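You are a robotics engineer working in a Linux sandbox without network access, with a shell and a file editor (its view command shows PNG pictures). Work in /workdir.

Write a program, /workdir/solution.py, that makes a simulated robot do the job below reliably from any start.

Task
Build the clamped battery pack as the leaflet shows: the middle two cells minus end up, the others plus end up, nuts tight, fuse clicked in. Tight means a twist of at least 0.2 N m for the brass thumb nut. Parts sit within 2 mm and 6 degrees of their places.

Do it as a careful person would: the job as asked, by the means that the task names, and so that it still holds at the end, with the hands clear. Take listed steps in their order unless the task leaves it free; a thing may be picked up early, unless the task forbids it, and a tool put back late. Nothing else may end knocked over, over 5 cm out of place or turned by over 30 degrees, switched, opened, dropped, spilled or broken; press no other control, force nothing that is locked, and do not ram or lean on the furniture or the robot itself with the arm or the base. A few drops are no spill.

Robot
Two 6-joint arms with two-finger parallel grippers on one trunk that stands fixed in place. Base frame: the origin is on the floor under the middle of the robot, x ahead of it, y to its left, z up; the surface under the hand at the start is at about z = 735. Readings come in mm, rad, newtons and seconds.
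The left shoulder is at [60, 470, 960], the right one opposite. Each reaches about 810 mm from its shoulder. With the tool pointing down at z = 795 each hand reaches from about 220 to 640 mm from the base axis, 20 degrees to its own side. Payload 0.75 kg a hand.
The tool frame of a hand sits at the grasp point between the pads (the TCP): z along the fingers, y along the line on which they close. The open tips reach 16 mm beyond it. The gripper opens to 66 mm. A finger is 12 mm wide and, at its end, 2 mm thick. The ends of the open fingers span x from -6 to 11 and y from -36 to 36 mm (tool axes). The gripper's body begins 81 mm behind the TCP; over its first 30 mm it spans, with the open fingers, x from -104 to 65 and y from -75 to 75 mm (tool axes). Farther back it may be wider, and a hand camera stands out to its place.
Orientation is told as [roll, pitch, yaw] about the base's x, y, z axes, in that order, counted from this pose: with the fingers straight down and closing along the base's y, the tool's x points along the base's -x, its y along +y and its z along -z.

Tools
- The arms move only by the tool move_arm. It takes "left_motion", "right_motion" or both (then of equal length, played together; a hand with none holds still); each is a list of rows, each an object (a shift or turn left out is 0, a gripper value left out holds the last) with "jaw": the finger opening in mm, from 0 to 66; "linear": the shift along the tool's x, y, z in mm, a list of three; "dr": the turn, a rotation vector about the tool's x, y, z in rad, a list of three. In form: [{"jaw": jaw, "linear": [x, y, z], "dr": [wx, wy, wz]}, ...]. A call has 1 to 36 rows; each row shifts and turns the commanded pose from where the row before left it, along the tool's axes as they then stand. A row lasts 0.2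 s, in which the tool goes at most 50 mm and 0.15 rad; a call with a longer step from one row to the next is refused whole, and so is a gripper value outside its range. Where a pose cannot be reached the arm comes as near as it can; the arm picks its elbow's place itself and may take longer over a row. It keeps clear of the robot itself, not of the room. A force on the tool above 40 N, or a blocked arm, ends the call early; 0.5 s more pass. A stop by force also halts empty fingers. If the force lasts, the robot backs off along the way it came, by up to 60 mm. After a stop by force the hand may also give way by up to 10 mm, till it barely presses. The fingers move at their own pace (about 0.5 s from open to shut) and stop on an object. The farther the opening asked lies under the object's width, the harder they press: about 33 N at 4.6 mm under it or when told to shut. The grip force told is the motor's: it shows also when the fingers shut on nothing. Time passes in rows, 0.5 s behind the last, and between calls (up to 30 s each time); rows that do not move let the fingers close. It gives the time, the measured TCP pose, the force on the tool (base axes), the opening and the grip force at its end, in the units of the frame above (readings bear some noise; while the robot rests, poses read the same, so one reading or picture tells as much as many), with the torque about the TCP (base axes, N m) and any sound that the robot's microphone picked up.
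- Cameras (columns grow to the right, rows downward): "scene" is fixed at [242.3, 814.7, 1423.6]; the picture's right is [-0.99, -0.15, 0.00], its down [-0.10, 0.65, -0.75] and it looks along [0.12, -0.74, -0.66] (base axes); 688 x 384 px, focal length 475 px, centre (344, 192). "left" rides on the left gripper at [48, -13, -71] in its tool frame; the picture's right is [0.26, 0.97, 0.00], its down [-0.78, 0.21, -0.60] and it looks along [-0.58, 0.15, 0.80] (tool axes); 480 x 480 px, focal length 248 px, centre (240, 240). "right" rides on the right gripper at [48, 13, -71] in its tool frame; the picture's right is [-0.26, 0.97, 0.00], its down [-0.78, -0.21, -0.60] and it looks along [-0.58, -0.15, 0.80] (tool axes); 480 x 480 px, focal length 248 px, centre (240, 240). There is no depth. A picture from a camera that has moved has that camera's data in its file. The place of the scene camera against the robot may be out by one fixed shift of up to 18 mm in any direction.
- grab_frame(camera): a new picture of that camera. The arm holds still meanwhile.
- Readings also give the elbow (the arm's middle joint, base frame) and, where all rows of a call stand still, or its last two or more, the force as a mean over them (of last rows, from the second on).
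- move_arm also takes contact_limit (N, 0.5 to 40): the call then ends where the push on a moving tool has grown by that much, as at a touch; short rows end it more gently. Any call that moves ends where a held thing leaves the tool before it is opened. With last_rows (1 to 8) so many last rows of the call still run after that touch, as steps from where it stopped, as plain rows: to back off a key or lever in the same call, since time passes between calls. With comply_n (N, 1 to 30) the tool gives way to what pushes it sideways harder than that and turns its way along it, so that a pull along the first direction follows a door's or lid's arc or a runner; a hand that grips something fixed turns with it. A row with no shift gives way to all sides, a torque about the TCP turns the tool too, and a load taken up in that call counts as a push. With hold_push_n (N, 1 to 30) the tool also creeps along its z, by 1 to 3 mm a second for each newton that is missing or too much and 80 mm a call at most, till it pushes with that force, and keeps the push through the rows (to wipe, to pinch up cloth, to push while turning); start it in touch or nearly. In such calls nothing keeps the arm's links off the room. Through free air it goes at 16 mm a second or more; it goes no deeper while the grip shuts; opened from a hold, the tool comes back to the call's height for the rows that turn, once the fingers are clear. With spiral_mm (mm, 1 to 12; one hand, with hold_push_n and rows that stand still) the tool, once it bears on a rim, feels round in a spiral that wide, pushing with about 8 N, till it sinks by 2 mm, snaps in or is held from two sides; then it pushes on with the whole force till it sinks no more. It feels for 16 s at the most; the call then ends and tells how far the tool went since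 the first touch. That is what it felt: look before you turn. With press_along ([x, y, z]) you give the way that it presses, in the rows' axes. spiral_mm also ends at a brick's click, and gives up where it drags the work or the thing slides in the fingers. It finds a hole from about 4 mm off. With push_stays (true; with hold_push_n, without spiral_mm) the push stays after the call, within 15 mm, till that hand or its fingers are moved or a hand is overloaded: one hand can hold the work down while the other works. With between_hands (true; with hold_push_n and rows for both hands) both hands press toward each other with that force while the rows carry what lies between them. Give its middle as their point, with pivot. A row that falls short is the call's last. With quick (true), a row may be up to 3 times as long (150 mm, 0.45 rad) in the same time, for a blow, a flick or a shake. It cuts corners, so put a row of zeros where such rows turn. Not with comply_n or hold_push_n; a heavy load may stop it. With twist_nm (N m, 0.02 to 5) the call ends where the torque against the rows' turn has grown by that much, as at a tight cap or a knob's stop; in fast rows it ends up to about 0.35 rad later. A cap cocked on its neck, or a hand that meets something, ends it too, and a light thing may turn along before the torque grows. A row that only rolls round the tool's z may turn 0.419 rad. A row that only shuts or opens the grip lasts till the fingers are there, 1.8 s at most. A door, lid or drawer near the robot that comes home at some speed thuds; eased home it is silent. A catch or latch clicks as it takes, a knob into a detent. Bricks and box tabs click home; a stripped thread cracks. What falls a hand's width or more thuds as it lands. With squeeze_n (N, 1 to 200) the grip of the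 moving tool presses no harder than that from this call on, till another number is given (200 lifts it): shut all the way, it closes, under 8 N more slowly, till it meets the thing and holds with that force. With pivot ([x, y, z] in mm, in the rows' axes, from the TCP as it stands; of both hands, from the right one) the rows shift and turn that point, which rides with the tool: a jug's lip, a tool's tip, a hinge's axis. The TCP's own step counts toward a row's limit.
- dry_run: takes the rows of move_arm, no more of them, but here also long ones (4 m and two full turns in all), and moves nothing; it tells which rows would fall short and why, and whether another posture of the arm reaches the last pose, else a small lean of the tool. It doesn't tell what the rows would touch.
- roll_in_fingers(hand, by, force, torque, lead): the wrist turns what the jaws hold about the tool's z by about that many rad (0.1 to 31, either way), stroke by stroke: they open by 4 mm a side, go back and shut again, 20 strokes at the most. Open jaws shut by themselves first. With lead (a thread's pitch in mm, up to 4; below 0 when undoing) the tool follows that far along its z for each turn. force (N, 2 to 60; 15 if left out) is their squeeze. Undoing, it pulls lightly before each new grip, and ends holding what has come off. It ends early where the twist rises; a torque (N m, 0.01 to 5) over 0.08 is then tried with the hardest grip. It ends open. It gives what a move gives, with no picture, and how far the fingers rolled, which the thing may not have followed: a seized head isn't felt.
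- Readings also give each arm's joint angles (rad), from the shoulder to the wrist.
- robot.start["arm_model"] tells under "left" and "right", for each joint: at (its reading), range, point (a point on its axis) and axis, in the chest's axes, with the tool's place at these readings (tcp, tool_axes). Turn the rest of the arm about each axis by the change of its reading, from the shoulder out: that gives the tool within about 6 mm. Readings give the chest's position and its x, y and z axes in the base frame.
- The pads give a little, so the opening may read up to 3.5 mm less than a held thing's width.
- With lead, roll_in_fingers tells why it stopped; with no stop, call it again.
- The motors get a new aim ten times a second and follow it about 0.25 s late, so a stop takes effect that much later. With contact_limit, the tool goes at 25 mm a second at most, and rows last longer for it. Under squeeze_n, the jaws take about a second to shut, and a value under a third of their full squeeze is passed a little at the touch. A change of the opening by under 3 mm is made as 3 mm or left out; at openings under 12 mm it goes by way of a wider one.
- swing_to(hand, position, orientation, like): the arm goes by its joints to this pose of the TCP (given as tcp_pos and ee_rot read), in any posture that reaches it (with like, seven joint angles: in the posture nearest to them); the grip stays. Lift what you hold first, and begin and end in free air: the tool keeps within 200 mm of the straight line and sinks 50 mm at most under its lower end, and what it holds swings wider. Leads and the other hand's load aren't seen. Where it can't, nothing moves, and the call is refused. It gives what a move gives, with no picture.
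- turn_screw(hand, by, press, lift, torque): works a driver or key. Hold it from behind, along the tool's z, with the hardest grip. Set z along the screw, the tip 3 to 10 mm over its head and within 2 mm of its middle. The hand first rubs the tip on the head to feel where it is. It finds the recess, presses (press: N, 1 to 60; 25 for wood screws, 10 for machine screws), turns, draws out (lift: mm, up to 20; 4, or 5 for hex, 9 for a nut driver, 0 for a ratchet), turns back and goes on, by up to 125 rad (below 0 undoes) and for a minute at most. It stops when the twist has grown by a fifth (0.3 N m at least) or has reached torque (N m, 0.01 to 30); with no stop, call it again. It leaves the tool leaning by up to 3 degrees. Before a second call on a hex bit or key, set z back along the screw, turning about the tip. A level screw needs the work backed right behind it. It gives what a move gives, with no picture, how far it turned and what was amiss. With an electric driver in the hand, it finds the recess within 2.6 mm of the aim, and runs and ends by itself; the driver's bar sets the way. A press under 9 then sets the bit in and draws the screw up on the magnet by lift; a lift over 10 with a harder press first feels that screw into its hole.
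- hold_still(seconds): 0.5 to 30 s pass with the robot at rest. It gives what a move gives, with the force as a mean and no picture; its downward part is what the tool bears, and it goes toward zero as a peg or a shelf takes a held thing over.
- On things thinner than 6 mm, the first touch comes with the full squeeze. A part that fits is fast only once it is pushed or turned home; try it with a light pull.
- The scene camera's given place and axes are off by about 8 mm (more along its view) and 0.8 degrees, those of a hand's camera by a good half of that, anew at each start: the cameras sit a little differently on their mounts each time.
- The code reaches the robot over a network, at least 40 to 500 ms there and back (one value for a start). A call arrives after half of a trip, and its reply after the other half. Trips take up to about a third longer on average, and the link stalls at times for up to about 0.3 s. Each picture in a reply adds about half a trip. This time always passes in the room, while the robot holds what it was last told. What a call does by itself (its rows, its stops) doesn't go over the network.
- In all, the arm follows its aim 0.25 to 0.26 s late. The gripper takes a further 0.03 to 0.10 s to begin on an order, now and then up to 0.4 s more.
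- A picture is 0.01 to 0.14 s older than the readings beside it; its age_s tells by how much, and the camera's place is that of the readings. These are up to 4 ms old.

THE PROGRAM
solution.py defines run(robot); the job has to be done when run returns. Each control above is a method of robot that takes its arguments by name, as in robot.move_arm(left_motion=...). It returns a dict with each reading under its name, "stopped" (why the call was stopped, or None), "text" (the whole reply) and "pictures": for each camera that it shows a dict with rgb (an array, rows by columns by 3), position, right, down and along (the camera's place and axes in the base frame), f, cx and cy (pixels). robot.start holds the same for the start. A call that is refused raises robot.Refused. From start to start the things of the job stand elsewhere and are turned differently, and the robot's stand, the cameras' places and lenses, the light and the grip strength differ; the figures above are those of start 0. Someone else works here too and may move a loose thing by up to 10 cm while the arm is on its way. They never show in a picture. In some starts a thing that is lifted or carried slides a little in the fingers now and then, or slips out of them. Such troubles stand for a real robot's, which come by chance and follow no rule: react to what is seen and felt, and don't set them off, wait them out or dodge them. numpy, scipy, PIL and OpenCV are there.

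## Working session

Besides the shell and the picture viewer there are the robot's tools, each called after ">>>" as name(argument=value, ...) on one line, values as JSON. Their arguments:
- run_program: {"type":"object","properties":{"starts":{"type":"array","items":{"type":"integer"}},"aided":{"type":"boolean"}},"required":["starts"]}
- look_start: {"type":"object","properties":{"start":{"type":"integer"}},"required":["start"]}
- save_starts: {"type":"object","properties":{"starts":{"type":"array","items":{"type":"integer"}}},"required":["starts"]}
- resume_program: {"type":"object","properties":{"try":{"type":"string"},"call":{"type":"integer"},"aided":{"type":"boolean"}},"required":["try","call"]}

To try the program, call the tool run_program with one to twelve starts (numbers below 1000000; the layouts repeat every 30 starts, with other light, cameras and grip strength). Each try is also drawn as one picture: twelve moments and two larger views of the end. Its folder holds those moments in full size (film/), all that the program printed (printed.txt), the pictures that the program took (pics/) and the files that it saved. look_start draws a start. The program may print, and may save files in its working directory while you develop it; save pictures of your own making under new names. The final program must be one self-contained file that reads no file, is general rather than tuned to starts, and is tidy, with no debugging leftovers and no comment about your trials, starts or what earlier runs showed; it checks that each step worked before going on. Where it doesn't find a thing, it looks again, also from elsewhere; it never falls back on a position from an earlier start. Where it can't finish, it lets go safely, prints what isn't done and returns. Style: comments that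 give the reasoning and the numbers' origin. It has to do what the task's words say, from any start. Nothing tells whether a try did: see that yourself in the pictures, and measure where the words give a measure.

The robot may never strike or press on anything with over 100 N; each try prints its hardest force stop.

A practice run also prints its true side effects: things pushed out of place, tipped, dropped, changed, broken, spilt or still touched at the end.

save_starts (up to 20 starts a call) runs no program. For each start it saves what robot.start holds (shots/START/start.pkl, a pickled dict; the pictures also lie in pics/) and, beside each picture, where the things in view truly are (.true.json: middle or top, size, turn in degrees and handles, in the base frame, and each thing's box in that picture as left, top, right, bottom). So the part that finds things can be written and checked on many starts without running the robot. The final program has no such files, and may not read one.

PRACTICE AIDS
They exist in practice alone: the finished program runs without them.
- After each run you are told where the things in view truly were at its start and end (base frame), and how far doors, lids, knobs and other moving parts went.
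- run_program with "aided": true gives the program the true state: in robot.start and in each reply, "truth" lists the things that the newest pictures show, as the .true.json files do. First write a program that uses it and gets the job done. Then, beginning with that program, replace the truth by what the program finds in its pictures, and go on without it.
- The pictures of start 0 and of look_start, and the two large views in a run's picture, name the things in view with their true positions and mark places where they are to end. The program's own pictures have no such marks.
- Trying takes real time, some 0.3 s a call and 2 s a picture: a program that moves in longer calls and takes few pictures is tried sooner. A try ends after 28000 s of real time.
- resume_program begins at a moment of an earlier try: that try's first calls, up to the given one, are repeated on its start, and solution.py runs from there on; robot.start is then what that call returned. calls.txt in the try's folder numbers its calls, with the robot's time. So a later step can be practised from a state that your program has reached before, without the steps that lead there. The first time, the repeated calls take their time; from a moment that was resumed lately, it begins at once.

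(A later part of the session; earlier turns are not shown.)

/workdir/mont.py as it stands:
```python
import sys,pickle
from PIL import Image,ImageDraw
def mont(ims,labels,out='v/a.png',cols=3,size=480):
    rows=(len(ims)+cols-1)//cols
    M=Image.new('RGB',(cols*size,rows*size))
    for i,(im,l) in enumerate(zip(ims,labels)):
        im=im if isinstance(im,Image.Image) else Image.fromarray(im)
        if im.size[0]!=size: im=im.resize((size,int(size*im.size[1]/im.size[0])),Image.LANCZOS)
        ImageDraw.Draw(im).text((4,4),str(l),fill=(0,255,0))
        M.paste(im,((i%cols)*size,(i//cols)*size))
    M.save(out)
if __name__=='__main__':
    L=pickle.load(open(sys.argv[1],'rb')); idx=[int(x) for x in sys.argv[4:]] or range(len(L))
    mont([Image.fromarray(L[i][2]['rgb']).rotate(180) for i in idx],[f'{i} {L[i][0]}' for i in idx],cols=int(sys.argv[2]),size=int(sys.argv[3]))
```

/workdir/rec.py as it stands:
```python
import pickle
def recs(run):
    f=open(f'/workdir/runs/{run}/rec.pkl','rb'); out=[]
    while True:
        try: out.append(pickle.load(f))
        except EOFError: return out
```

```bash
cd /workdir; cat src/f_plan.py
```

```text
# ---------------------------------------------------------------------------
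# Planning: which hand takes a thing, how, and by what way.
# Costs have no unit.  For scale, leaning the hand by 20 degrees costs 1.
# ---------------------------------------------------------------------------
LEANS = np.array([0, 10, 18, 26, 34, 41, 47]) * DEG
STEEP_LEANS = np.r_[LEANS, np.array([54, 70, 90]) * DEG]       # for what may be found lying on its side
PICK_PLAY, PLACE_PLAY = 10.0, 5.0      # how much wider than a thing the fingers are opened
HOVER = 45.0                           # from this far back a thing is looked at before it is taken
RELAY_COST = 7.0                       # of setting a thing down to take it anew
# The rest of the hand in its own frame, as measured in pictures of it: rail, camera, stalk, housing and wrist.
HAND_BOXES = np.array([[(-31.3, -77, -116), (11.7, 77, -84.7)], [(40, -25, -108), (62, -3, -86)],
                       [(10, -20, -105), (50, 8, -97)], [(-110, -21, -149), (-68, 21, -103)],
                       [(-70, -35, -260), (35, 35, -116)]])
BLADE, KNUCKLE = (np.unique(ConvexHull(corners).equations.round(6), axis=0) for corners in finger_hulls(0)[::2])
HAND_CORNERS = np.vstack([grid(*box.T) for box in HAND_BOXES[[0, 1, 3, 4]]])
TRUNK = 190, 885       # the robot keeps its hands off its trunk's front (x) and top (z); 15 and 30 mm are added


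class Grips:
    """The ways to hold a shape.  `hands[i, k]` is the hand's pose in its frame; k runs over its symmetries."""

    def __init__(self, shape, *pinches):
        rows = [row for pinch in pinches for row in pinch]
        turns = {1: 1, 2: 2, 0: 16}[shape.ends]
        symmetries = self.turns = pose(axes=about(2, np.arange(turns) * 2 * math.pi / turns))
        if shape is SLEEVE:
            symmetries = np.vstack([symmetries, symmetries @ pose(Z * 46, rot(X * math.pi))])
        hands, self.widths, self.costs, self.leans = map(np.array, zip(*rows))
        self.hands = symmetries @ hands[:, None]
        # A nut has to be held square to be screwed on, and a frame held by its holes cannot be built in.
        self.builds = (self.leans == 0) if shape is NUT else self.costs < 2
        if shape in PLATES:      # leaning fingers get only a corner onto 4 mm of copper
            self.costs += 2 * (self.leans / (20 * DEG)) ** 2
            self.builds &= np.abs(self.leans) < 20 * DEG
        if shape is FUSE:        # the camera looks 27 degrees off the fingers; from straight above, no tilt shows
            self.costs += 4 * np.exp(-((self.leans - 27 * DEG) / (18 * DEG)) ** 2)


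def pinch(point, width, yaws=(0,), floor=0.0, cost=0.0, past=4.0, leans=LEANS, frame=pose()):
    """Grips that close across y (turned by a yaw) at a point, leaning either way about the line of closing.

    The tips reach `past` the point, but their corners, 4.9 mm to each side, stay above `floor`.
    """
    for yaw, lean in grid(np.array(yaws) * DEG, np.r_[leans, -leans[1:]]):
        hand = pose(point, rot(Z * yaw) @ rot(Y * lean) @ POINT_DOWN) @ pose(Z * past)
        hand[2, 3] = max(hand[2, 3], floor + 4.9 * abs(math.sin(lean)))
        yield frame @ hand, width, cost, lean


def across(width, floor, yaws=(0,), shifts=(0, -9, 9, -26, 26)):
    """Pinches of a flat part's sides; off its middle, it is more apt to tip in the fingers."""
    return [pinch((x, 0, floor), width, yaws, floor, abs(x) / 20) for x in shifts]


GRIPS = {shape: Grips(shape, *pinches) for shape, pinches in {
    BASE: [pinch((x, 0, 86), 5.8, range(0, 360, 30)) for x in (-ROD_X, ROD_X)],
    # A thing may slide by 9 mm in the fingers, so they reach deep: on the rack, past a plate's underside.
    NARROW: [pinch((0, 0, 0), 46, floor=floor, cost=cost) for floor, cost in ((-3, 0), (0.6, 1.5))],
    WIDE: [pinch((x, 0, 0), 46, floor=floor, cost=cost + abs(x) / 20) for floor, cost in ((-3, 0), (0.6, 1.5)) for x in (0, -8, 8)]
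    + [pinch((0, 0, 0), 45, [90], 0.6, cost=3)],
    LOWER: across(56, 1.8) + [pinch((12, 12, 10), 6, (90, 270), cost=2)],
    UPPER: across(56, 1.0, (0, 180)) + [pinch((-12, 12, 5), 7.7, (90, 270), 1.0, cost=2)],
    TERMINAL: across(56, 1.2, (0, 180)) + [pinch((0, 0, 13), 14, (0, 180), 9.5, 0.3),
                                           pinch((0, 0, 13), 34, (90, 270), 9.5, 0.6)],
    PACK: across(56, 74, (0, 180), [0]),       # by the upper frame, which the nuts keep on
    CELL: [pinch((0, 0, z), 18, cost=cost, leans=STEEP_LEANS, frame=frame)
           for z, cost in ((52, 0), (57, 1.9)) for frame in (pose(), END_OVER_END)],
    SLEEVE: [pinch((0, 0, 36), 16, leans=STEEP_LEANS)],
    # The wrist rolls about the TCP, so that and not the middle of the fingertips goes over the nut's axis.
    NUT: [pinch((-TCP_TO_HAND[0, 3], 0, 7), NUT_WIDTH, floor=3, leans=STEEP_LEANS[:-2])],
    # A fuse that lies flat is taken by its ends, leaning one way, and stood up by leaning the other way.
    # If it lies too far off for that, it is first fetched: leaning over its blades, or by its top and the blades' tips.
    FUSE: [pinch((x, 0, 23), 8.7, cost=abs(x) / 7, leans=STEEP_LEANS) for x in (0, -7, 7)]
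    + [pinch((0, 0, z), 28.6, [90], cost=cost, past=past, leans=np.r_[STEEP_LEANS, np.array([108, 124, 135]) * DEG])
       for z, past, cost in ((22, 4, 0.5), (19, 0, 1.5))]
    + [pinch((0, 0, 4), 30, (0, 180), 1.0, 5, frame=pose((0, -4.35, 15), rot(-X * 90 * DEG)))],
}.items()}


TIPS = np.array([4.9 * X, -4.9 * X])       # the corners of a fingertip


def opening(width, play=PICK_PLAY):
    return min(WIDEST, width + play)


def room(arm, hand, jaw, points, blades=True):
    """How far the points are from the hand, at least.  Its bulky parts are taken 3 mm larger."""
    points = carry(inv(hand), points) * (1, arm.sign, 1)      # the right hand mirrors the left
    points = points[(points[:, 2] < 30) & (np.abs(points[:, :2] + (25, 0)) < 115).all(1)]
    gaps = [np.maximum(low - points, points - high).max(1) - 3 for low, high in HAND_BOXES]
    points[:, 1] = np.abs(points[:, 1]) - jaw / 2
    gaps += [(points @ piece[:, :3].T + piece[:, 3]).max(1) for piece in (KNUCKLE, BLADE)[:1 + blades]]
    return np.min(gaps, initial=30.0)


def strain(arm, hands, bent=0.75, askew=0.0):
    """Cost of the arm's posture for hand poses; infinite where it cannot be had, or not held over the bench.

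    With the elbow bent less than `bent`, or the shoulder near the end of its range, the arm lands less surely.
    """
    _, lift, elbow, forearm, _, roll = np.moveaxis(arm.joints_for(hands), -1, 0)
    lean = np.arccos(np.clip(-hands[..., 2, 2], -1, 1))
    cost = (lean / (20 * DEG)) ** 2 / 2 + (np.maximum(bent - elbow, 0) / 0.3) ** 2 + forearm ** 2 / 2 + roll ** 2 / 20
    cost += (np.maximum(lift - 1.1, 0) / 0.06) ** 2
    x, z = (hands[..., k, :].astype('f4') @ np.c_[HAND_CORNERS * (1, arm.sign, 1), np.ones(len(HAND_CORNERS))].T.astype('f4')
            for k in (0, 2))
    clear = (z > np.where(x < TRUNK[0], TRUNK[1], TABLE + 8)).all(-1) & (hands[..., 2, 3] - 4.9 * np.sin(lean) > TABLE + 0.3)
    level = np.abs(hands[..., 2, 1]) < 0.1 + askew       # both fingertips at one height, unless the thing lies askew
    return np.where(arm.reaches(hands, 0.015) & clear & level & (lean < 68 * DEG), cost, np.inf)


def skewed(hands, skew):
    """Hand poses turned about the vertical through their fingertips."""
    return pose(hands[..., :3, 3], rot(Z * skew) @ hands[..., :3, :3]) if skew else hands


def ease(arm, shape, at, rise=None, skew=0):
    """Cost of the posture for every grip of a thing at a pose (or at many).

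    With a `rise` the pose is its seat, and the arm has to reach so far above that, too.
    """
    if at.ndim == 3:       # one by one would be slow, all at once would fill the memory
        return np.vstack([ease(arm, shape, some[None], rise)[0] for some in np.array_split(at, len(at) // 20 + 1)])
    hands = skewed(at[..., None, None, :, :] @ GRIPS[shape].hands, skew)
    if rise is None:
        return strain(arm, hands, askew=np.sort(np.abs(at[..., 2, :3]))[..., 1].max())
    return np.where(arm.reaches(pose(Z * rise) @ hands) & GRIPS[shape].builds[:, None], strain(arm, hands, 1.0), np.inf)


class Move:
    """A plan: the arm, its hand's pose in the thing's frame, the thing's last pose, and how askew the fingers come at it."""

    def __init__(self, cost, arm=None, grip=None, width=None, end=None, skew=0):
        self.cost, self.arm, self.grip, self.width, self.end, self.skew = cost, arm, grip, width, end, skew


class Station:
    """A pose at which a thing is taken or let go, and what each way to hold it there costs."""

    def __init__(self, world, thing, at, rise=None, skew=0):
        self.shape, self.pose, self.skew, self.play = thing.shape, at, skew, PICK_PLAY if rise is None else PLACE_PLAY
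        self.postures = {arm: ease(arm, thing.shape, at, rise, skew) for arm in world.arms}
        self.around = [points[norm(points[:, :2] - at[:2, 3], axis=1) < 260] for points in (world.solids(thing), world.relief)]
        self.best_turn = functools.cache(self.best_turn)

    def best_turn(self, arm, row):
        """Cost and hand pose of the best among the turns of one grip, by posture and room."""
        grips, postures = GRIPS[self.shape], self.postures[arm][row]
        jaw, best = opening(grips.widths[row], self.play), (np.inf, None)
        for turn in np.argsort(postures):
            if postures[turn] >= best[0]:
                break
            grip = grips.hands[row, turn]
            hand = skewed(self.pose @ grip, self.skew)
            gap, doubt = (room(arm, hand, jaw, points[points[:, 2] > hand[2, 3] + 1]) for points in self.around)
            gap = min(gap, room(arm, grip, jaw, self.shape.skin, blades=False) + 4)
            # A light part may be brushed by a fingertip.  The relief is a guess, so it forbids nothing.
            cost = postures[turn] + 6 * math.exp(-gap / 3) + 4 * math.exp(-doubt / 12) if gap > -2 else np.inf
            best = min(best, (cost, grip), key=lambda pair: pair[0])
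        return best


def plan_move(start, end):
    """The best way to take a thing from one station to another in one go.  Its cost is infinite if there is none."""
    grips, best = GRIPS[start.shape], Move(np.inf)
    for arm in start.postures:
        bounds = start.postures[arm].min(1) + end.postures[arm].min(1) + grips.costs
        for row in np.argsort(bounds):
            if bounds[row] >= best.cost:
                break
            (first, grip), (second, last_grip) = start.best_turn(arm, row), end.best_turn(arm, row)
            if first + second + grips.costs[row] < best.cost:
                best = Move(first + second + grips.costs[row], arm, grip, grips.widths[row],
                            end.pose @ last_grip @ inv(grip), start.skew)
    return best


def rests_on_bench(shape):
    return [rest for stance in STANCES for rest in stance.rests
            if stance.shape is shape and carry(rest, shape.skin)[:, 2].min() < 1]


def relay_spots(world, thing):
    """Free spots for a thing, what it costs to have it stand near tall things there, and each arm's postures."""
    rests = [rest for rest in rests_on_bench(thing.shape) if thing.shape.ends or abs(rest[2, 2]) > 0.5]       # none that would roll
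    spots = np.vstack([world.spots(thing, rest, 16) for rest in rests])
    most = 300000 // GRIPS[thing.shape].hands[..., 0, 0].size       # for the sake of time
    spots = spots[np.linspace(0, len(spots) - 1, min(len(spots), most, 700)).astype(int)]
    tall = np.vstack([world.solids(thing), world.relief])
    tall = tall[tall[:, 2] > TABLE + 40][::5, :2]
    crowding = np.array([6 * np.exp(-norm(tall - spot[:2, 3], axis=1).min() / 40) for spot in spots])
    return spots, crowding, {arm: ease(arm, thing.shape, spots).min(-1) for arm in world.arms}


def plan_relay(world, thing, start, end, spots, crowding, postures):
    """The best way to a free spot from which the thing can be built in."""
    grips, best = GRIPS[thing.shape], Move(np.inf)
    costs = RELAY_COST + crowding + norm(spots[:, :2, 3] - start.pose[:2, 3], axis=1) / 400
    for station in (start, end):
        rows = {arm: [station.best_turn(arm, row)[0] for row in range(len(grips.costs))] for arm in world.arms}
        costs += np.min([(postures[arm] + rows[arm] + grips.costs).min(-1) for arm in world.arms], 0)
    for tried, k in enumerate(np.argsort(costs)[:160:4]):
        if costs[k] + tried / 3 >= best.cost:
            break
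        spot = Station(world, thing, spots[k])
        move = plan_move(start, spot)
        move.cost += plan_move(spot, end).cost + RELAY_COST
        best = min(best, move, key=lambda move: move.cost)
    return best


def drawn_in(arm, hand, least=0.0):
    """The hand pose moved toward its shoulder by so much, and further till it can be reached."""
    inward = np.append(unit((shoulder(arm.sign) - hand[:3, 3])[:2]), 0)
    hands = pose(np.arange(least, 250, 5)[:, None] * inward) @ hand
    return hands[arm.reaches(hands).argmax()]


def sweep(joints):
    """Rows of joint angles through these waypoints, easing in and out of each."""
    rows = []
    for a, b in zip(joints, joints[1:]):
        # At the fastest, 0.13 rad a row, and 0.075 rad (about 40 mm) for the three joints that carry the hand.
        count = int(np.max(np.abs(b - a) / np.repeat([0.075, 0.13], 3)) * math.pi / 2) + 2
        if np.abs(b - a).max() > 1e-3:
            rows += list(a + (b - a) * (1 - np.cos(np.linspace(0, math.pi, count + 1)[1:, None])) / 2)
    return np.array(rows or joints[-1:])


def route(world, arm, goal):
    """Rows of joint angles to a hand pose: up, across with room to spare, and down."""
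    points = np.vstack([world.solids(arm.held)[::2], world.relief])
    load = carry(arm.held.grip, np.vstack(arm.held.shape.hulls)) if arm.held else np.zeros((1, 3))
    low, high = load.min(0), load.max(0)
    sag = 20 if arm.held and arm.held.shape is PACK else 0       # under its 0.6 kg, as measured far out
    best = np.inf, None
    for rise, pull in grid(np.arange(0, 200, 20), [0, 50, 110]):
        cost = rise / 40 + pull / 50
        if cost >= best[0]:
            continue
        level = min(arm.hand[2, 3], goal[2, 3]) + rise
        first, last = (pose(Z * max(0, level - end[2, 3])) @ end for end in (arm.hand, goal))
        ways = arm.joints_for(np.array([drawn_in(arm, first), drawn_in(arm, first, pull),
                                        drawn_in(arm, last, pull), drawn_in(arm, last)]))
        for hand in pose(-Z * sag) @ arm.hand_at(sweep(ways)[::2]):
            near = points[norm(points[:, :2] - hand[:2, 3], axis=1) < 240]
            seen = carry(inv(hand), near)
            gap = min(room(arm, hand, max(arm.jaw, 20), near), carry(hand, load)[:, 2].min() - TABLE - BLOCK_TOP,
                      np.maximum(low - seen, seen - high).max(1).min(initial=30))
            cost += max(0, 24 - gap) ** 2 / 40      # in motion the hand strays by 10 mm and more
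        if cost < best[0]:
            best = cost, ways
    first, last = arm.hand_at(best[1][[0, -1]])
    return np.vstack([arm.straight(arm.hand, first, 20), sweep(best[1]), arm.straight(last, goal, 20)])


def plan_task(world, pack, task):
    """A thing for a task, a move for it, and whether that ends in the pack or on the way there.  No thing if there is none."""
    seat, rise = pack @ pose(Z * task.drop) @ task.seat, task.gate + 30
    loose = [thing for thing in world.all(task.shape) if thing.seat is None]
    on_pack = [thing for thing in loose if np.abs(carry(inv(pack), thing.middle)[:2] / (62, 29)).max() < 1]
    things = on_pack or [thing for thing in loose if task.takes(thing)] or loose
    things.sort(key=lambda thing: norm(thing.middle - seat[:3, 3]))
    end = Station(world, things[0], seat, rise)
    spots, best = functools.cache(lambda thing: relay_spots(world, thing)), (None, Move(np.inf), False)
    # Where no hand gets square to a thing, the fingers come askew and turn it as they close.
    for skew, cost in ((0, 0), (10, 5), (-10, 5), (20, 12), (-20, 12)):
        starts = functools.cache(lambda thing: Station(world, thing, thing.pose, skew=skew * DEG))
        for final in (True, False):
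            for rank, thing in enumerate(things):
                if best[1].cost > cost + (1 if final else RELAY_COST + 3 + 6 * rank):
                    move = plan_move(starts(thing), end) if final else plan_relay(world, thing, starts(thing), end, *spots(thing))
                    move.cost += cost
                    best = min(best, (thing, move, final), key=lambda option: option[1].cost)
    return best


def awkwardness(sites, x):
    """How ill poses of the pack suit the tightening of its nut at x.  Up to 1 will do.

    The hand on that nut's side has to stand upright over it, which the links allow up to 582 mm from its shoulder.
    The other leans onto the other nut, up to 680 mm off.  They clear each other if the pack is within 32 degrees of crosswise.
    """
    middle, half = sites[..., :2, 3], x * sites[..., :2, 0]
    near, far = (np.where(sign * half[..., 1:] > 0, shoulder(1)[:2], shoulder(-1)[:2]) for sign in (1, -1))
    return np.max([(norm(middle + half - near, axis=-1) - 482) / 100, (norm(middle - half - far, axis=-1) - 580) / 100,
                   np.abs(sites[..., 0, 0]) / math.sin(32 * DEG)], 0)


def apart(sites, other):
    """About how far the pack's ends move between poses."""
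    return norm((sites - other)[..., :2, [0, 3]] * (60, 1), axis=(-2, -1))


def nut_costs(sites, x, last):
    """What it costs to tighten the nut at x with the pack at these sites, and then the other unless this is the last."""
    this, other = (4 * ill ** 2 + 12 * (ill > 1) for ill in (awkwardness(sites, x), awkwardness(sites, -x)))
    return 2 * this + (not last) * np.minimum(other, 16)


def task_costs(world, thing, task):
    """A function that gives for sites of the pack what a task costs there, by the grips that the thing's rest allows."""
    grips, relayed = GRIPS[thing.shape], relay_spots(world, thing)[2]
    taking = {arm: np.minimum(ease(arm, thing.shape, thing.pose).min(-1), relayed[arm].min(0) + RELAY_COST) + grips.costs
              for arm in world.arms}
    costs = lambda sites: np.min([(ease(arm, thing.shape, sites @ task.seat, task.rise).min(-1) + taking[arm]).min(-1)
                                  for arm in world.arms], 0)
    return lambda sites: np.maximum(costs(sites), costs(pose(-X * 15) @ sites))       # with room to spare from the trunk


def plan_shift(world, pack, costs_at):
    """The move that brings the stacked pack to a site that suits the next step, by a function that gives its costs."""
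    best, start = Move(np.inf), Station(world, pack, pack.pose)
    for margin, cost in ((18, 0), (12, 2), (7, 6)):
        spots = world.spots(pack, pose(), margin)
        # Well in from the bench's front edge, and by a short way.
        costs = cost + np.exp((310 - spots[:, 0, 3]) / 20) + apart(spots, pack.pose) / 80
        costs += costs_at(spots) if len(spots) else 0
        for k in np.argsort(costs)[:30]:
            if costs[k] < best.cost:
                move = plan_move(start, Station(world, pack, spots[k]))
                move.cost += costs[k]
                best = min(best, move, key=lambda move: move.cost)
    return best


def in_the_way(world, site):
    """The things on the bench that lie too near to where the base is to stand."""
    near = distance_to(Thing(PACK, site).footprint()) < 12
    return [thing for thing in world.things if thing.shape is not BASE and thing.underside < 2 and (near & thing.footprint()).any()]


def plan_setup(world, site, tasks):
    """The next thing to move and its move, so that the base comes to stand at a site.  No thing if it stands there."""
    base = world.all(BASE)[0]
    if apart(base.pose, site) < 8:
        return None, Move(0)
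    for thing in in_the_way(world, site):
        task = next(task for task in tasks if task.shape is thing.shape)
        seat = Station(world.with_only([]), thing, site @ task.seat, task.gate + 30)
        reserved = world.with_only(world.things + [Thing(PACK, site)])
        return thing, plan_relay(reserved, thing, Station(world, thing, thing.pose), seat, *relay_spots(reserved, thing))
    return base, plan_move(Station(world, base, base.pose), Station(world, base, site))


def rehearse(world, site, tasks):
    """What the job would cost with the base at this site, as the growing pack gets in the way."""
    world, total = world.with_only(map(copy.copy, world.things)), 0
    while (step := plan_setup(world, site, tasks))[0]:
        thing, move = step
        if not move.arm:
            return np.inf
        thing.pose, total = move.end, total + move.cost
    for task in tasks:
        thing, move, _ = plan_task(world, site, task)
        total += min(move.cost, 100)
        if thing:
            thing.pose, thing.seat = site @ task.seat, task.seat
    return total


def plan_site(world, tasks):
    """The pose of the base in which the job is easiest.  Loose parts can be cleared away for it; the rack and the block not."""
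    base, loose = world.all(BASE)[0], list(world.things)
    bench = world.with_only(thing for thing in world.things if thing.underside > 2)

    def shifting(sites):       # what it would cost to shift the stacked pack for its nuts
        ill = np.array([awkwardness(sites, x) for x in (-ROD_X, ROD_X)])
        return np.clip((ill - 0.75) * 50, 0, 12).sum(0)

    sites, extras = base.pose[None], np.zeros(1)
    for margin, cost in ((18, 0), (12, 3), (7, 8)):
        free = bench.spots(base, pose(), margin)
        stretch = sum((norm(free[:, :2, 3] - shoulder(arm.sign)[:2], axis=1) / 300) ** 4 for arm in world.arms)
        free = free[np.argsort(stretch + shifting(free) / 3)[:330:3]]
        sites, extras = np.vstack([sites, free]), np.r_[extras, np.full(len(free), RELAY_COST + cost)]
    extras += shifting(sites)
    # The cost by reach alone ranks the sites that are worth rehearsing.
    costs = extras + [0, *(RELAY_COST * len(in_the_way(world, site)) for site in sites[1:])]
    for task in tasks:
        thing = next((thing for thing in loose if task.takes(thing)), None)
        if thing:
            loose.remove(thing)
            direct = relayed = np.inf
            for arm in world.arms:
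                onward = ease(arm, task.shape, sites @ task.seat, task.rise).min(-1) + GRIPS[task.shape].costs
                direct = np.minimum(direct, (onward + ease(arm, task.shape, thing.pose).min(-1)).min(-1))
                relayed = np.minimum(relayed, onward.min(-1) + RELAY_COST + 2)
            costs += np.minimum(direct, relayed)
    tried = []
    for k in np.argsort(costs):
        if len(tried) == 8 or any(costs[k] + 20 + 6 * len(tried) >= cost for cost, _ in tried):       # clearances add 20 at least
            break
        if all(apart(sites[k], other) > 35 for _, other in tried):
            tried.append((extras[k] + rehearse(world, sites[k], tasks), sites[k]))
    cost, site = min(tried, key=lambda pair: pair[0])
    return site if cost < np.inf else base.pose
```

```bash
cd /workdir; cat src/c_shapes.py; cat p_dev.py; cat ck.py sh.py
```

```text
# ---------------------------------------------------------------------------
# Shapes.  Sizes were measured in close pictures of the parts.  In a part's own
# frame z counts from its underside and +x points to the pack's plus end.
# ---------------------------------------------------------------------------
class Shape:
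    """Edges to look for, and the solids that the part is made of."""

    def __init__(self, name, ends=2, crease=1.0):
        self.name = name
        self.crease = crease               # how much an edge counts where both of its faces show
        self.ends = ends                   # 1: its two ends differ, 2: they are alike, 0: it is round
        self.edges = np.zeros((0, 13))     # point, tangent, normals of the two faces that meet, weight
        self.boxes, self.posts = [], []

    def add(self, points, tangent, face, other_face, weight):
        columns = [np.broadcast_to(c, points.shape) for c in (points, tangent, face, other_face)]
        self.edges = np.vstack([self.edges, np.c_[np.hstack(columns), np.full(len(points), weight)]])
        return self

    def line(self, start, end, face=Z, other_face=Z, weight=1.0, gap=2.5):
        way = np.subtract(end, start)
        shares = np.linspace(0, 1, max(2, int(norm(way) / gap)) + 2)[1:-1, None]
        return self.add(start + shares * way, unit(way), face, other_face, weight)

    def rectangle(self, x, y, half_x, half_y, z, weight=1.0, gap=1.5):
        corners = [(x + i * half_x, y + j * half_y, z) for i, j in ((1, 1), (-1, 1), (-1, -1), (1, -1))]
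        for k in range(4):
            self.line(corners[k - 1], corners[k], weight=weight, gap=gap)
        return self

    def ring(self, x, y, radius, z, weight=1.0, face=Z, wall=False):
        """A circle on a face, on a wall (with no face), or where the two meet."""
        out = about(2, np.linspace(0, 2 * math.pi, max(12, int(2.5 * radius)), endpoint=False))[..., 0]
        face = out if face is None else face
        return self.add(out * radius + (x, y, z), np.cross(Z, out), face, out if wall else face, weight)

    def box(self, half_x, half_y, low, high, corner=0.0, foot=0.3, gap=2.5, x=0.0):
        """A block.  Its foot counts little by default, as it lies in the block's own shadow."""
        for out, along, depth, length in ((X, Y, half_x, half_y), (Y, X, half_y, half_x)):
            for side in (out, -out):
                middle, reach = X * x + side * depth, along * (length - corner)
                self.line(middle - reach + Z * high, middle + reach + Z * high, side, Z, 1.0, gap)
                self.line(middle - reach + Z * low, middle + reach + Z * low, side, -Z, foot, gap)
        for i, j in ((1, 1), (-1, 1), (-1, -1), (1, -1)) if not corner else ():
            upright = np.array([x + i * half_x, j * half_y, 0])
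            self.line(upright + Z * low, upright + Z * high, i * X, j * Y, 0.7, gap)
        return self.solid((x - half_x, -half_y, low), (x + half_x, half_y, high))

    def solid(self, low, high):
        self.boxes.append(np.array([low, high], float))
        return self

    def post(self, x, y, radius, low, high, weight=1.0, foot=0.3, top=1.0):
        self.posts.append((x, y, radius, low, high, weight))
        return self.ring(x, y, radius, high, top, Z, True).ring(x, y, radius, low, foot, -Z, True)

    def samples(self, eye):
        """Points, tangents and weights of the edges that face an eye, with the posts' silhouettes."""
        edges = self.edges.copy()
        sight = unit(eye - edges[:, :3])
        one, other = (sight * edges[:, 6:9]).sum(1) > 0.08, (sight * edges[:, 9:12]).sum(1) > 0.08
        edges[one & other, 12] *= self.crease
        parts = [edges[(one | other) & (edges[:, 12] > 0)]]
        for x, y, radius, low, high, weight in self.posts:
            away = eye[:2] - (x, y)
            half = math.acos(min(1, radius / norm(away)))
            for angle in math.atan2(away[1], away[0]) + np.array([half, -half]) if half > 0.3 else ():
                foot = np.array([x + radius * math.cos(angle), y + radius * math.sin(angle), 0])
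                parts.append(Shape('').line(foot + Z * low, foot + Z * high, weight=weight).edges)
        edges = np.vstack(parts)
        broadside = norm(np.cross(edges[:, 3:6], unit(eye - edges[:, :3])), axis=1)     # seen end on, an edge says little
        return edges[:, :3], edges[:, 3:6], edges[:, 12] * broadside

    def hides(self, points, eye, grow=-0.4):
        """Which points the solids, grown by so much, hide from the eye."""
        ray = eye - points
        ray[np.abs(ray) < 1e-6] = 1e-6
        hidden = np.zeros(len(points), bool)
        for low, high in self.boxes:
            a, b = (low - grow - points) / ray, (high + grow - points) / ray
            hidden |= np.maximum(np.minimum(a, b).max(1), 0) < np.minimum(np.maximum(a, b).min(1), 1)
        for x, y, radius, low, high, _ in self.posts:
            off, square = points[:, :2] - (x, y), (ray[:, :2] ** 2).sum(1)
            nearest = -(off * ray[:, :2]).sum(1) / square
            half = np.sqrt(np.maximum(nearest ** 2 - ((off ** 2).sum(1) - (radius + grow) ** 2) / square, 0))
            a, b = (low - grow - points[:, 2]) / ray[:, 2], (high + grow - points[:, 2]) / ray[:, 2]
            hidden |= (np.maximum(np.maximum(nearest - half, np.minimum(a, b)), 0)
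                       < np.minimum(np.minimum(nearest + half, np.maximum(a, b)), 1))
        return hidden

    def skin(self):
        """Points about 3 mm apart on the solids, for working out clearances."""
        span = lambda low, high: np.linspace(low, high, int((high - low) / 3) + 2)
        parts = []
        for low, high in self.boxes:
            points = grid(*map(span, low, high))
            parts.append(points[((points == low) | (points == high))[:, :2].any(1) | (points[:, 2] == high[2])])
        for x, y, radius, low, high, _ in self.posts:
            angle, z = grid(span(0, 2 * math.pi * radius)[1:] / radius, span(low, high)).T
            parts.append(np.c_[x + radius * np.cos(angle), y + radius * np.sin(angle), z])
        return np.vstack(parts)

    def hulls(self):
        """The corners of each solid."""
        return [grid(*box.T) for box in self.boxes] + [
            np.array([(x + i, y + j, z) for i, j in circle(radius) for z in (low, high)])
            for x, y, radius, low, high, _ in self.posts]

    def middle(self):
        return (self.skin.min(0) + self.skin.max(0)) / 2


ROD_X, ROD_TOP, NUT_WIDTH = 50.0, 102.0, 24.8
SLOTS = [(x, y) for x in (-24.0, 0.0, 24.0) for y in (-12.0, 12.0)]


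def slab(name, half_y, top, ends, divider=None):
    """One of the four big parts: 124 long with round corners, and perhaps two plate pockets in a 2 mm ridge."""
    shape = Shape(name, ends).box(62, half_y, 0, top, corner=5)
    if divider:
        ridge = top + 2
        shape.edges = shape.edges[(np.abs(shape.edges[:, 0]) > 42) | (shape.edges[:, 2] < 1)]
        for side in (1, -1):
            shape.line((-40, 28.1 * side, ridge), (40, 28.1 * side, ridge), Y * side, Z)
            shape.line((divider + 0.6 * side, -24, ridge), (divider + 0.6 * side, 24, ridge), weight=0.5)
            shape.solid((-41, 26.1 * side - 2, top), (41, 26.1 * side + 2, ridge))
            shape.solid((38.4 * side - 2.6, -28, top), (38.4 * side + 2.6, 28, ridge))
        shape.rectangle(0, 0, 35.7, 24.1, ridge, 0.3, 2.5)
    return shape


def bored(shape, top, rod_hole, cell_hole=None):
    for x in (-ROD_X, ROD_X):
        shape.ring(x, 0, rod_hole, top)
    for x, y in SLOTS if cell_hole else ():
        shape.ring(x, y, cell_hole, top)
    return shape


def labelled(shape, top):
    """The red plus label and the black minus label."""
    return shape.rectangle(51, -19, 8, 5, top).rectangle(-51, -19, 8, 5, top)


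def with_rods(shape):
    for x in (-ROD_X, ROD_X):
        shape.post(x, 0, 2.9, 10, ROD_TOP - 1, weight=0.6, foot=0, top=0.5).ring(x, 0, 1.9, ROD_TOP, 0.5)      # chamfered
    return shape


BASE = with_rods(labelled(slab('base', 29, 10, 1, divider=-12), 10))
BASE.edges[BASE.edges[:, 2] == 0, 2] = 2       # its sides end 2 mm over the bench
LOWER = bored(slab('lower frame', 28, 12, 2), 12, 4.1, 10)
UPPER = bored(slab('upper frame', 28, 7, 1, divider=12), 7, 3.5, 9.5)
TERMINAL = bored(labelled(slab('terminal plate', 28, 8, 1), 8), 8, 3.5)
TERMINAL.box(17, 7, 8, 19, foot=1, gap=1.5).rectangle(0, 0, 11.2, 2, 19, 0.5)      # the fuse holder and its slot
TERMINAL.post(24, 18.5, 4.3, 8, 15, top=0.3).post(-24, 18.5, 4.3, 8, 15, top=0.3)
NARROW = Shape('narrow plate', crease=0.15).box(10.5, 23, 0, 4, corner=2, foot=1, gap=1.5)
WIDE = Shape('wide plate', crease=0.15).box(22.5, 23, 0, 4, corner=2, foot=1, gap=1.5)
CELL = Shape('cell', 0).post(0, 0, 9, 0.8, 64.5, weight=0.6, foot=0.6, top=0)       # z points to its plus end
CELL.ring(0, 0, 7.35, 0.1, 2.0, -Z).ring(0, 0, 9, 9.3, 1.5, None)                   # the minus cap and the black band
CELL.ring(0, 0, 9, 63, 0.6, None).ring(0, 0, 7.95, 64.5, 2.0).ring(0, 0, 3.45, 65.2, 0.7)      # the plus cap
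SLEEVE = Shape('sleeve', 0).post(0, 0, 8, 0, 46).ring(0, 0, 3.3, 46).ring(0, 0, 3.3, 0, face=-Z)
NUT = Shape('nut', 0).post(0, 0, 12.4, 5, 14, foot=0.6).ring(0, 0, 2.7, 14, 2.0)
NUT.post(0, 0, 7, 0, 5, weight=0.2, foot=0, top=0)
FUSE = Shape('fuse').box(14.3, 4.35, 10, 30, foot=0.7, gap=1.5)
FUSE.box(4.1, 0.5, 0, 10, foot=1, gap=1.5, x=6).box(4.1, 0.5, 0, 10, foot=1, gap=1.5, x=-6)
RODS = with_rods(Shape('rods'))
PACK = Shape('pack', 1).solid((-62, -28, 0), (62, 28, 91)).solid((-17, -7, 91), (17, 7, 102))       # as it is carried
PACK.post(ROD_X, 0, 12.4, 96, 106, 0, 0, 0).post(-ROD_X, 0, 12.4, 96, 106, 0, 0, 0)
PACK.edges = TERMINAL.edges + np.eye(13)[2] * 83       # what shows of it is the terminal plate
SLABS, PLATES = (BASE, LOWER, UPPER, TERMINAL), (NARROW, WIDE)
COUNTS = {BASE: 1, LOWER: 1, UPPER: 1, TERMINAL: 1, WIDE: 2, NARROW: 2, CELL: 6, SLEEVE: 2, NUT: 2, FUSE: 1}


class Stance:
    """A way that a part can rest on the bench, and the pattern of colour that it then shows."""

    def __init__(self, shape, rests, pattern, usual=True):
        self.shape, self.rests = shape, rests      # its possible poses in the pattern's frame
        self.pattern = pattern                     # (colour, height, points, weight); weight below 0: not this colour
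        self.usual = usual                         # False: only after a fall
        self.round = shape.ends == 0 and rests[0][2, 2] > 0.5


def oblong(colour, half_x, half_y, z):
    def rim(grow):
        corners = np.array([(1, 1), (-1, 1), (-1, -1), (1, -1), (1, 1)]) * (half_x + grow, half_y + grow)
        return np.vstack([np.linspace(a, b, 11)[1::2] for a, b in zip(corners, corners[1:])])
    return [(colour, z, rim(-2.5), 0.5), (colour, z, rim(3), -0.5)]


def circle(radius):
    return about(2, np.linspace(0, 2 * math.pi, 12, endpoint=False))[:, :2, 0] * radius


def washer(colour, radius, z):
    return [(colour, z, circle(0.68 * radius), 0.5), (colour, z, circle(0.5), -0.25),
            (colour, z, circle(radius + 3), -0.25)]


def standing_cell(floor, in_block):
    """A bright cap over a purple side, with or without the block's grey round it."""
    return [('white', floor + 65, circle(4.5), 0.3), ('white', floor + 65, circle(9.5), -0.2),
            *(('purple', floor + z, np.zeros((1, 2)), 0.1) for z in (24, 32, 40)),
            ('grey', BLOCK_TOP, circle(14), 0.2 if in_block else -0.2)]


def lying(length, radius):
    """A thing on its side, its middle over the origin, pointing either way along x."""
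    return [pose(Z * radius, rot(Z * turn) @ rot(Y * 90 * DEG) @ rot(Z * 90 * DEG)) @ pose(-Z * length / 2)
            for turn in (0, math.pi)]


EITHER_WAY = [pose(), flat(0, 0, 0, math.pi)]
END_OVER_END = pose(Z * 65, rot(X * math.pi))                # of a cell
LOOKALIKE = {BASE: EITHER_WAY[1], UPPER: EITHER_WAY[1], TERMINAL: EITHER_WAY[1], CELL: END_OVER_END,
             WIDE: flat(0, 0, 0, 90 * DEG)}
RACK, BLOCK_FLOOR, BLOCK_TOP, FUSE_STAND = 12, 4, 20, 6      # how high the rack, cell block and stand carry their parts
WELL = Shape('cell block').solid((-21, -21, 0), (21, 21, BLOCK_TOP))
STAND = Shape('fuse stand').solid((-16, -7, -FUSE_STAND), (16, 7, 9))       # in the fuse's frame
STANCES = [
    Stance(UPPER, EITHER_WAY, oblong('orange', 62, 28, 7)),
    Stance(LOWER, [pose()], oblong('grey', 62, 28, 12)),
    Stance(BASE, EITHER_WAY, oblong('grey', 62, 29, 10)),
    Stance(TERMINAL, EITHER_WAY, oblong('grey', 62, 28, 8)),
    *(Stance(plate, [pose(Z * z)], oblong('orange', half, 23, z + 4), usual=z > 0)
      for plate, half in ((WIDE, 22.5), (NARROW, 10.5)) for z in (RACK, 0)),
    Stance(CELL, [pose(Z * BLOCK_FLOOR), pose(Z * BLOCK_FLOOR) @ END_OVER_END], standing_cell(BLOCK_FLOOR, True)),
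    Stance(CELL, [pose(), END_OVER_END], standing_cell(0, False)),
    Stance(CELL, lying(65, 9)[:1], oblong('purple', 29, 9, 9), usual=False),
    Stance(SLEEVE, [pose()], washer('white', 8, 46)),
    Stance(SLEEVE, lying(46, 8)[:1], oblong('white', 23, 8, 8), usual=False),
    Stance(NUT, [pose()], washer('yellow', 12.4, 14)),
    Stance(NUT, lying(19, 12.4), oblong('yellow', 6, 12.4, 12.4), usual=False),
    Stance(FUSE, [pose(Z * FUSE_STAND)], oblong('yellow', 14.5, 4.5, FUSE_STAND + 30)),
    Stance(FUSE, lying(40, 4.5), oblong('yellow', 10, 14.5, 9)),
    Stance(PACK, EITHER_WAY, oblong('grey', 62, 28, 91)),
]


def finger_edges(jaw):
    """The fingers' edges that their own camera sees against the bench, in the hand frame."""
    shape = Shape('fingers')
    for side in (1, -1):
        for start, end, weight, gap in (((4.8, 0, 0), (-4.9, 0, 0), 1, 1),
                                        ((-4.9, 0, 0), (-26.7, 6.05, -60.7), 1, 2),
                                        ((4.8, 2.03, 0), (12.7, 19.1, -39), 1, 1.5),
                                        ((-2, 2, -19.5), (-21, 7.4, -71.7), 0.5, 2)):
            shape.line(*(np.add(p, Y * jaw / 2) * (1, side, 1) for p in (start, end)), X, -Z, weight, gap)
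    return shape


def finger_hulls(jaw):
    """Corners of the convex pieces of both fingers: tapered blade, knuckle and carriage."""
    pieces = [[(x, y, 0) for x in (-4.9, 4.8) for y in (0, 2)]
              + [(x, y, z) for x, z in ((16.1, -55.7), (-28.5, -65.7)) for y in (5, 26.5)],
              [(x, y, z) for x, z in ((16.1, -54.7), (26, -62), (26.5, -71), (20, -85), (-33.5, -85), (-33.5, -70),
                                      (-26.5, -60.7)) for y in (5, 27)]]
    return [(np.array(piece) + Y * jaw / 2) * (1, side, 1) for piece in pieces for side in (1, -1)]
import pickle,copyreg,traceback,os,time,json,sys
_SH={s.name:s for s in list(COUNTS)+[RODS,WELL,STAND,PACK]}
class _P(pickle.Pickler):
    def persistent_id(s,o):
        if isinstance(o,Shape) and o.name in _SH: return o.name
        if isinstance(o,Rec): return 'robot'
        if isinstance(o,Task): return 'task%d'%TASKS.index(o)
def _load(f,robot):
    class U(pickle.Unpickler):
        def persistent_load(s,p): return robot if p=='robot' else TASKS[int(p[4:])] if p.startswith('task') else _SH[p]
        def find_class(s,m,n): return globals()[n] if n in('Job','Arm','World','Thing','Fit','Move') else super().find_class(m,n)
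    return U(f).load()
class _P2(_P):
    def reducer_override(s,o):
        if type(o).__name__ in('Job','Arm','World','Thing','Fit','Move'): return (copyreg._reconstructor,(dict,dict,{'__cls':type(o).__name__}),None,None,iter(o.__dict__.items()))
        return NotImplemented
def _thaw(o,seen):
    if id(o) in seen: return seen[id(o)]
    if isinstance(o,dict) and '__cls' in o:
        x=seen[id(o)]=object.__new__(globals()[o['__cls']]); x.__dict__.update({k:_thaw(v,seen) for k,v in o.items() if k!='__cls'}); return x
    if isinstance(o,dict): return {k:_thaw(v,seen) for k,v in o.items()}
    if isinstance(o,list):
        x=seen[id(o)]=[]; x+=[_thaw(v,seen) for v in o]; return x
    return o
def thaw(path,robot):
    k,n,j=_load(open(path,'rb'),robot); return k,n,_thaw(j,{})
class Rec:
    Refused=Exception
    def __init__(s,robot): s.r=robot; s.start=robot.start; s.n=0; s.f=open('rec.pkl','wb'); s.Refused=robot.Refused; s.dump('start',{},robot.start); s.t=0
    def dump(s,name,kw,rep):
        rep=dict(rep); rep['pictures']={c:{k:v for k,v in p.items() if k!='rgb'} for c,p in (rep.get('pictures') or {}).items()}; pickle.dump((s.n,name,kw,rep),s.f); s.f.flush()
    def __getattr__(s,name):
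        def call(**kw):
            s.n+=1; rep=getattr(s.r,name)(**kw); s.dump(name,kw,rep); s.t=rep.get('t',s.t)
            if rep.get('heard'): LOG('NOTE heard',name,rep['heard'])
            if rep.get('stopped') or 'out of reach' in rep['text'] or 'would meet' in rep['text']: LOG('!!',name,rep.get('stopped'),'' if rep.get('stopped') else rep['text'][:160].replace('\n',' '))
            return rep
        return call
R=None; LOGF=None; CFG={}
def LOG(*a,loud=False):
    t=' '.join(np.array2string(np.asarray(x,float),precision=1,suppress_small=True,separator=',').replace(' ','') if isinstance(x,(np.ndarray,tuple)) else ('%.2f'%x if isinstance(x,float) else str(x)) for x in a)
    LOGF.write(f'{R.n:4d} {R.t:6.0f} {t}\n'); LOGF.flush()
    if loud: print(R.n,t)
def six(T): v=unstep(T); return np.r_[v[:3],v[3:]/DEG]
def wrapm(cls,name,before=None,after=None):
    f=getattr(cls,name)
    def g(s,*a,**k):
        c=before(s,*a,**k) if before else None
        r=f(s,*a,**k)
        if after: after(s,c,r,*a,**k)
        return r
    setattr(cls,name,g)
FITS=[('none',None)]*3; TQ=[]
def _fit(v,c,r,shape,guess,prior,blockers=(),*a,**k): v.__dict__.setdefault('drawn',[]).append((shape,r,blockers)); FITS[:]=FITS[-3:]+[(shape.name,r)]
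def fs(k=-1): n,f=FITS[k]; return f'{n[:4]}:'+('%.2f/%.2f'%(f.share,f.shown) if f else 'None')
def instrument():
    wrapm(View,'fit',after=_fit)
    wrapm(Arm,'land',lambda s,*a,**k:R.n,lambda s,c,r,hand,*a,**k:LOG('  land',r,R.n-c,(s.hand-hand)[:3,3],'F',s.force))
    wrapm(Arm,'line',None,lambda s,c,r,hand,pace=10,**k:pace<5 and LOG('  line z%.1f'%(hand[2,3]-TABLE),(s.hand-hand)[:3,3],'F',s.force))
    wrapm(Arm,'grip',None,lambda s,c,r,j,**k:LOG('  grip',float(j),s.jaw))
    wrapm(Job,'recover',lambda s,t:LOG(' RECOVER',str(t)[:90],loud=True))
    wrapm(Job,'find_pack',lambda s:s.pack,lambda s,c,r:LOG(' FINDPACK',six(inv(c)@s.pack)))
    wrapm(World,'forget',lambda s,t:LOG(' FORGET',t.shape.name,t.middle))
    wrapm(Job,'check_held',lambda s,v,*a:v.arm.held.grip,lambda s,c,r,v,*a:LOG('  held',r,fs(),six(v.arm.held.grip@inv(c))))
    wrapm(Job,'sight_pack',lambda s,*a,**k:s.pack,lambda s,c,r,*a,**k:LOG('  pack',r,fs(-2),fs(),six(inv(c)@s.pack)))
    wrapm(Job,'offset',None,lambda s,c,r,v,task,thing,span:LOG('  offset',thing.shape.name,fs(),None if r is None else s.miss(thing,s.pack@thing.seat@r),None if r is None else six(r)[3:]))
    wrapm(Job,'inspect',None,lambda s,c,r,v,task,*a:task in s.done or LOG(' NOT SEATED',task.words,loud=True))
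    wrapm(Job,'pick',lambda s,t,m:(LOG(' pick',t.shape.name,t.middle,m.arm.side,'cost',float(m.cost),'w',float(m.width),'lean %.0f'%(angle_between((t.pose@m.grip)[:3,2],-Z)/DEG),'to',m.end[:3,3]),t.pose)[1],lambda s,c,r,t,m:LOG('  picked',r,fs(),(t.pose-c)[:3,3]))
    wrapm(Job,'aim',None,lambda s,c,r,arm,*a:LOG('  miss',s.miss(arm.held),six(inv(s.pack@arm.held.seat)@arm.held.pose)[3:]))
    wrapm(Job,'sink',None,lambda s,c,r,*a:LOG('  sink',r))
    wrapm(Job,'search',lambda s,sh,*a:LOG(' SEARCH',sh.name,loud=True))
    wrapm(Job,'set_down',lambda s,t,m:LOG(' set_down',m.end[:3,3],'%.0f'%(yaw_of(m.end)/DEG)))
    wrapm(Arm,'twist',lambda s,*a:(TQ.clear(),s.hand)[1],lambda s,c,r,*a:LOG('  twist %.2f'%r,' '.join('%d'%(100*t[0]) for t in TQ[1:-1]),'F',TQ[-2][1].round(),(TQ[-2][2]-c)[:3,3]))
    wrapm(Arm,'play',None,lambda s,*a,**k:TQ.append((s.torque[2],s.force,s.hand)))
    wrapm(Arm,'push',None,lambda s,c,r,rest,f,*a:s.held and s.held.shape is FUSE and s.held.seat is not None and LOG('  push',float(f[2]),JOB.miss(s.held,s.hand@s.held.grip),'F',s.force,s.heard[-20:]))
    wrapm(Job,'hold_down',None,lambda s,c,r,a,n,o:LOG(' hold',a.side,(a.hand[:3,3]-carry(n.pose,Z*18.5)),'F',a.force,'q',a.joints*10))
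    wrapm(Job,'let_up',lambda s,a:LOG(' letup',a.hand[:3,3],'F',a.force))
    wrapm(Job,'stroke',None,lambda s,c,r,a,n,*b:LOG(' turn',n.seat[:3,3],s.pack[:2,3],'%.0f'%(yaw_of(s.pack)/DEG)))
    wrapm(Job,'vantage',None,lambda s,c,r,v,h:LOG('  vantage',rot(-Z*yaw_of(h))@(r-h)[:3,3]))
def save(job,k):
    with open(f'ck{k}.pkl','wb') as f: _P2(f).dump((k,R.n,job))
def dostep(job,k):
    if k==17: job.clamp(); LOG('TIGHT',float(job.twist),loud=job.twist<0.27)
    else: job.survey() if k==-2 else job.place_base() if k==-1 else job.withdraw() if k==19 else job.do(TASKS[:min(k,17)+1])
def run(robot):
    global R,LOGF,JOB
    R=Rec(robot); LOGF=open('log.txt','w'); instrument(); cfg=CFG; t0=time.process_time(); w0=time.time()
    try:
        k0=-2
        if robot.start['t']>1:
            k0,R.n,job=thaw(cfg['resume'].replace('NN',os.getcwd().split('start')[-1].split('_')[0]),R)
            job.__dict__.setdefault('twist',0.0)
            for a in job.arms: a.read(robot.start); a.bend=1; a.__dict__.setdefault('home',a.joints)
            for t in job.world.things+job.world.stays: t.__dict__.setdefault('askew',False); t.__dict__.setdefault('twists',[0,0])
        else: job=Job(R)
        JOB=job
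        for k in range(k0,cfg.get('upto',20)):
            if k>-2: save(job,k)
            LOG('STEP',k,TASKS[k].words if 0<=k<17 else '','wall %d cpu %d'%(time.time()-w0,time.process_time()-t0))
            dostep(job,k)
        save(job,k+1)
    except Exception as e:
        LOG('FAIL',k,repr(e),loud=True); LOGF.write(traceback.format_exc()); LOGF.flush()
    print('wall',round(time.time()-w0),'calls',R.n,'cpu',round(time.process_time()-t0),__import__('resource').getrusage(0).ru_maxrss//1000)
"""load a checkpoint into the CURRENT source"""
from lib import *
exec(open('/workdir/p_dev.py').read().split('class Rec:')[0]); 
class Rec: pass
def job_at(run,k): return thaw(f'/workdir/runs/{run}/ck{k}.pkl',None)[2]
import sys,glob,os,cv2,numpy as np
from rec import recs
from mont import mont
def files(run):
    d=f'/workdir/runs/{run}'; g=[r for r in recs(run) if r[1]=='grab_frame']
    p=sorted(glob.glob(d+'/pics/*.png'),key=lambda p:int(os.path.basename(p).split('_')[0])); p=[x for x in p if not os.path.basename(x).startswith('000')][-len(g):]
    return {r[0]:x for r,x in zip(g,p)}
if __name__=='__main__':
    # sh.py run n,n,n [x y side] [cols] : upright raw pictures
    F=files(sys.argv[1]); ns=[int(x) for x in sys.argv[2].split(',')]; ns=[min(F,key=lambda k:abs(k-n)) for n in ns]
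    x,y,s=(int(v) for v in sys.argv[3:6]) if len(sys.argv)>5 else (0,0,480)
    cols=int(sys.argv[6]) if len(sys.argv)>6 else min(len(ns),4 if len(ns)>6 else 3); size=min(520,1500//cols)
    mont([cv2.resize(cv2.imread(F[n])[::-1,::-1,::-1][y:y+s,x:x+s],(size,size),interpolation=cv2.INTER_CUBIC) for n in ns],ns,'v/a.png',cols,size)
```

```bash
cd /workdir; export OMP_NUM_THREADS=1 OPENBLAS_NUM_THREADS=1; cp -r src src_bak7; grep -n -E "STEP|SEARCH|FORGET|RECOVER|FAIL|pick " runs/041_start129/log.txt | head -40; python3 sh.py 041_start129 100,104,107,111,167,171
```

```text
1:   0      0 STEP -2  wall 0 cpu 0
8:  62     96 STEP -1  wall 226 cpu 41
9:  62     96  pick base [464.3,-26.5,785.5] right cost 0.66 w 5.80 lean 0 to [289.,8.,735.]
18:  79    153 STEP 0 narrow plate into the base wall 377 cpu 63
19:  79    153  pick narrow plate [304.7,290.3,749.] left cost 1.30 w 46.00 lean 0 to [289.8,31.1,752.]
27:  90    174  RECOVER the left arm stopped in row 8 (left hand): the held thing left the tool; the commanded pos
28:  90    174  FORGET narrow plate [312.3,217.7,810.4]
30:  96    189  SEARCH narrow plate
31: 156    354  RECOVER the narrow plate is nowhere to be seen
33: 163    379  SEARCH narrow plate
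34: 223    544  RECOVER the narrow plate is nowhere to be seen
36: 231    570  SEARCH narrow plate
37: 290    735  RECOVER the narrow plate is nowhere to be seen
39: 297    760 FAIL 0 Trouble('the narrow plate could not be built in')
```

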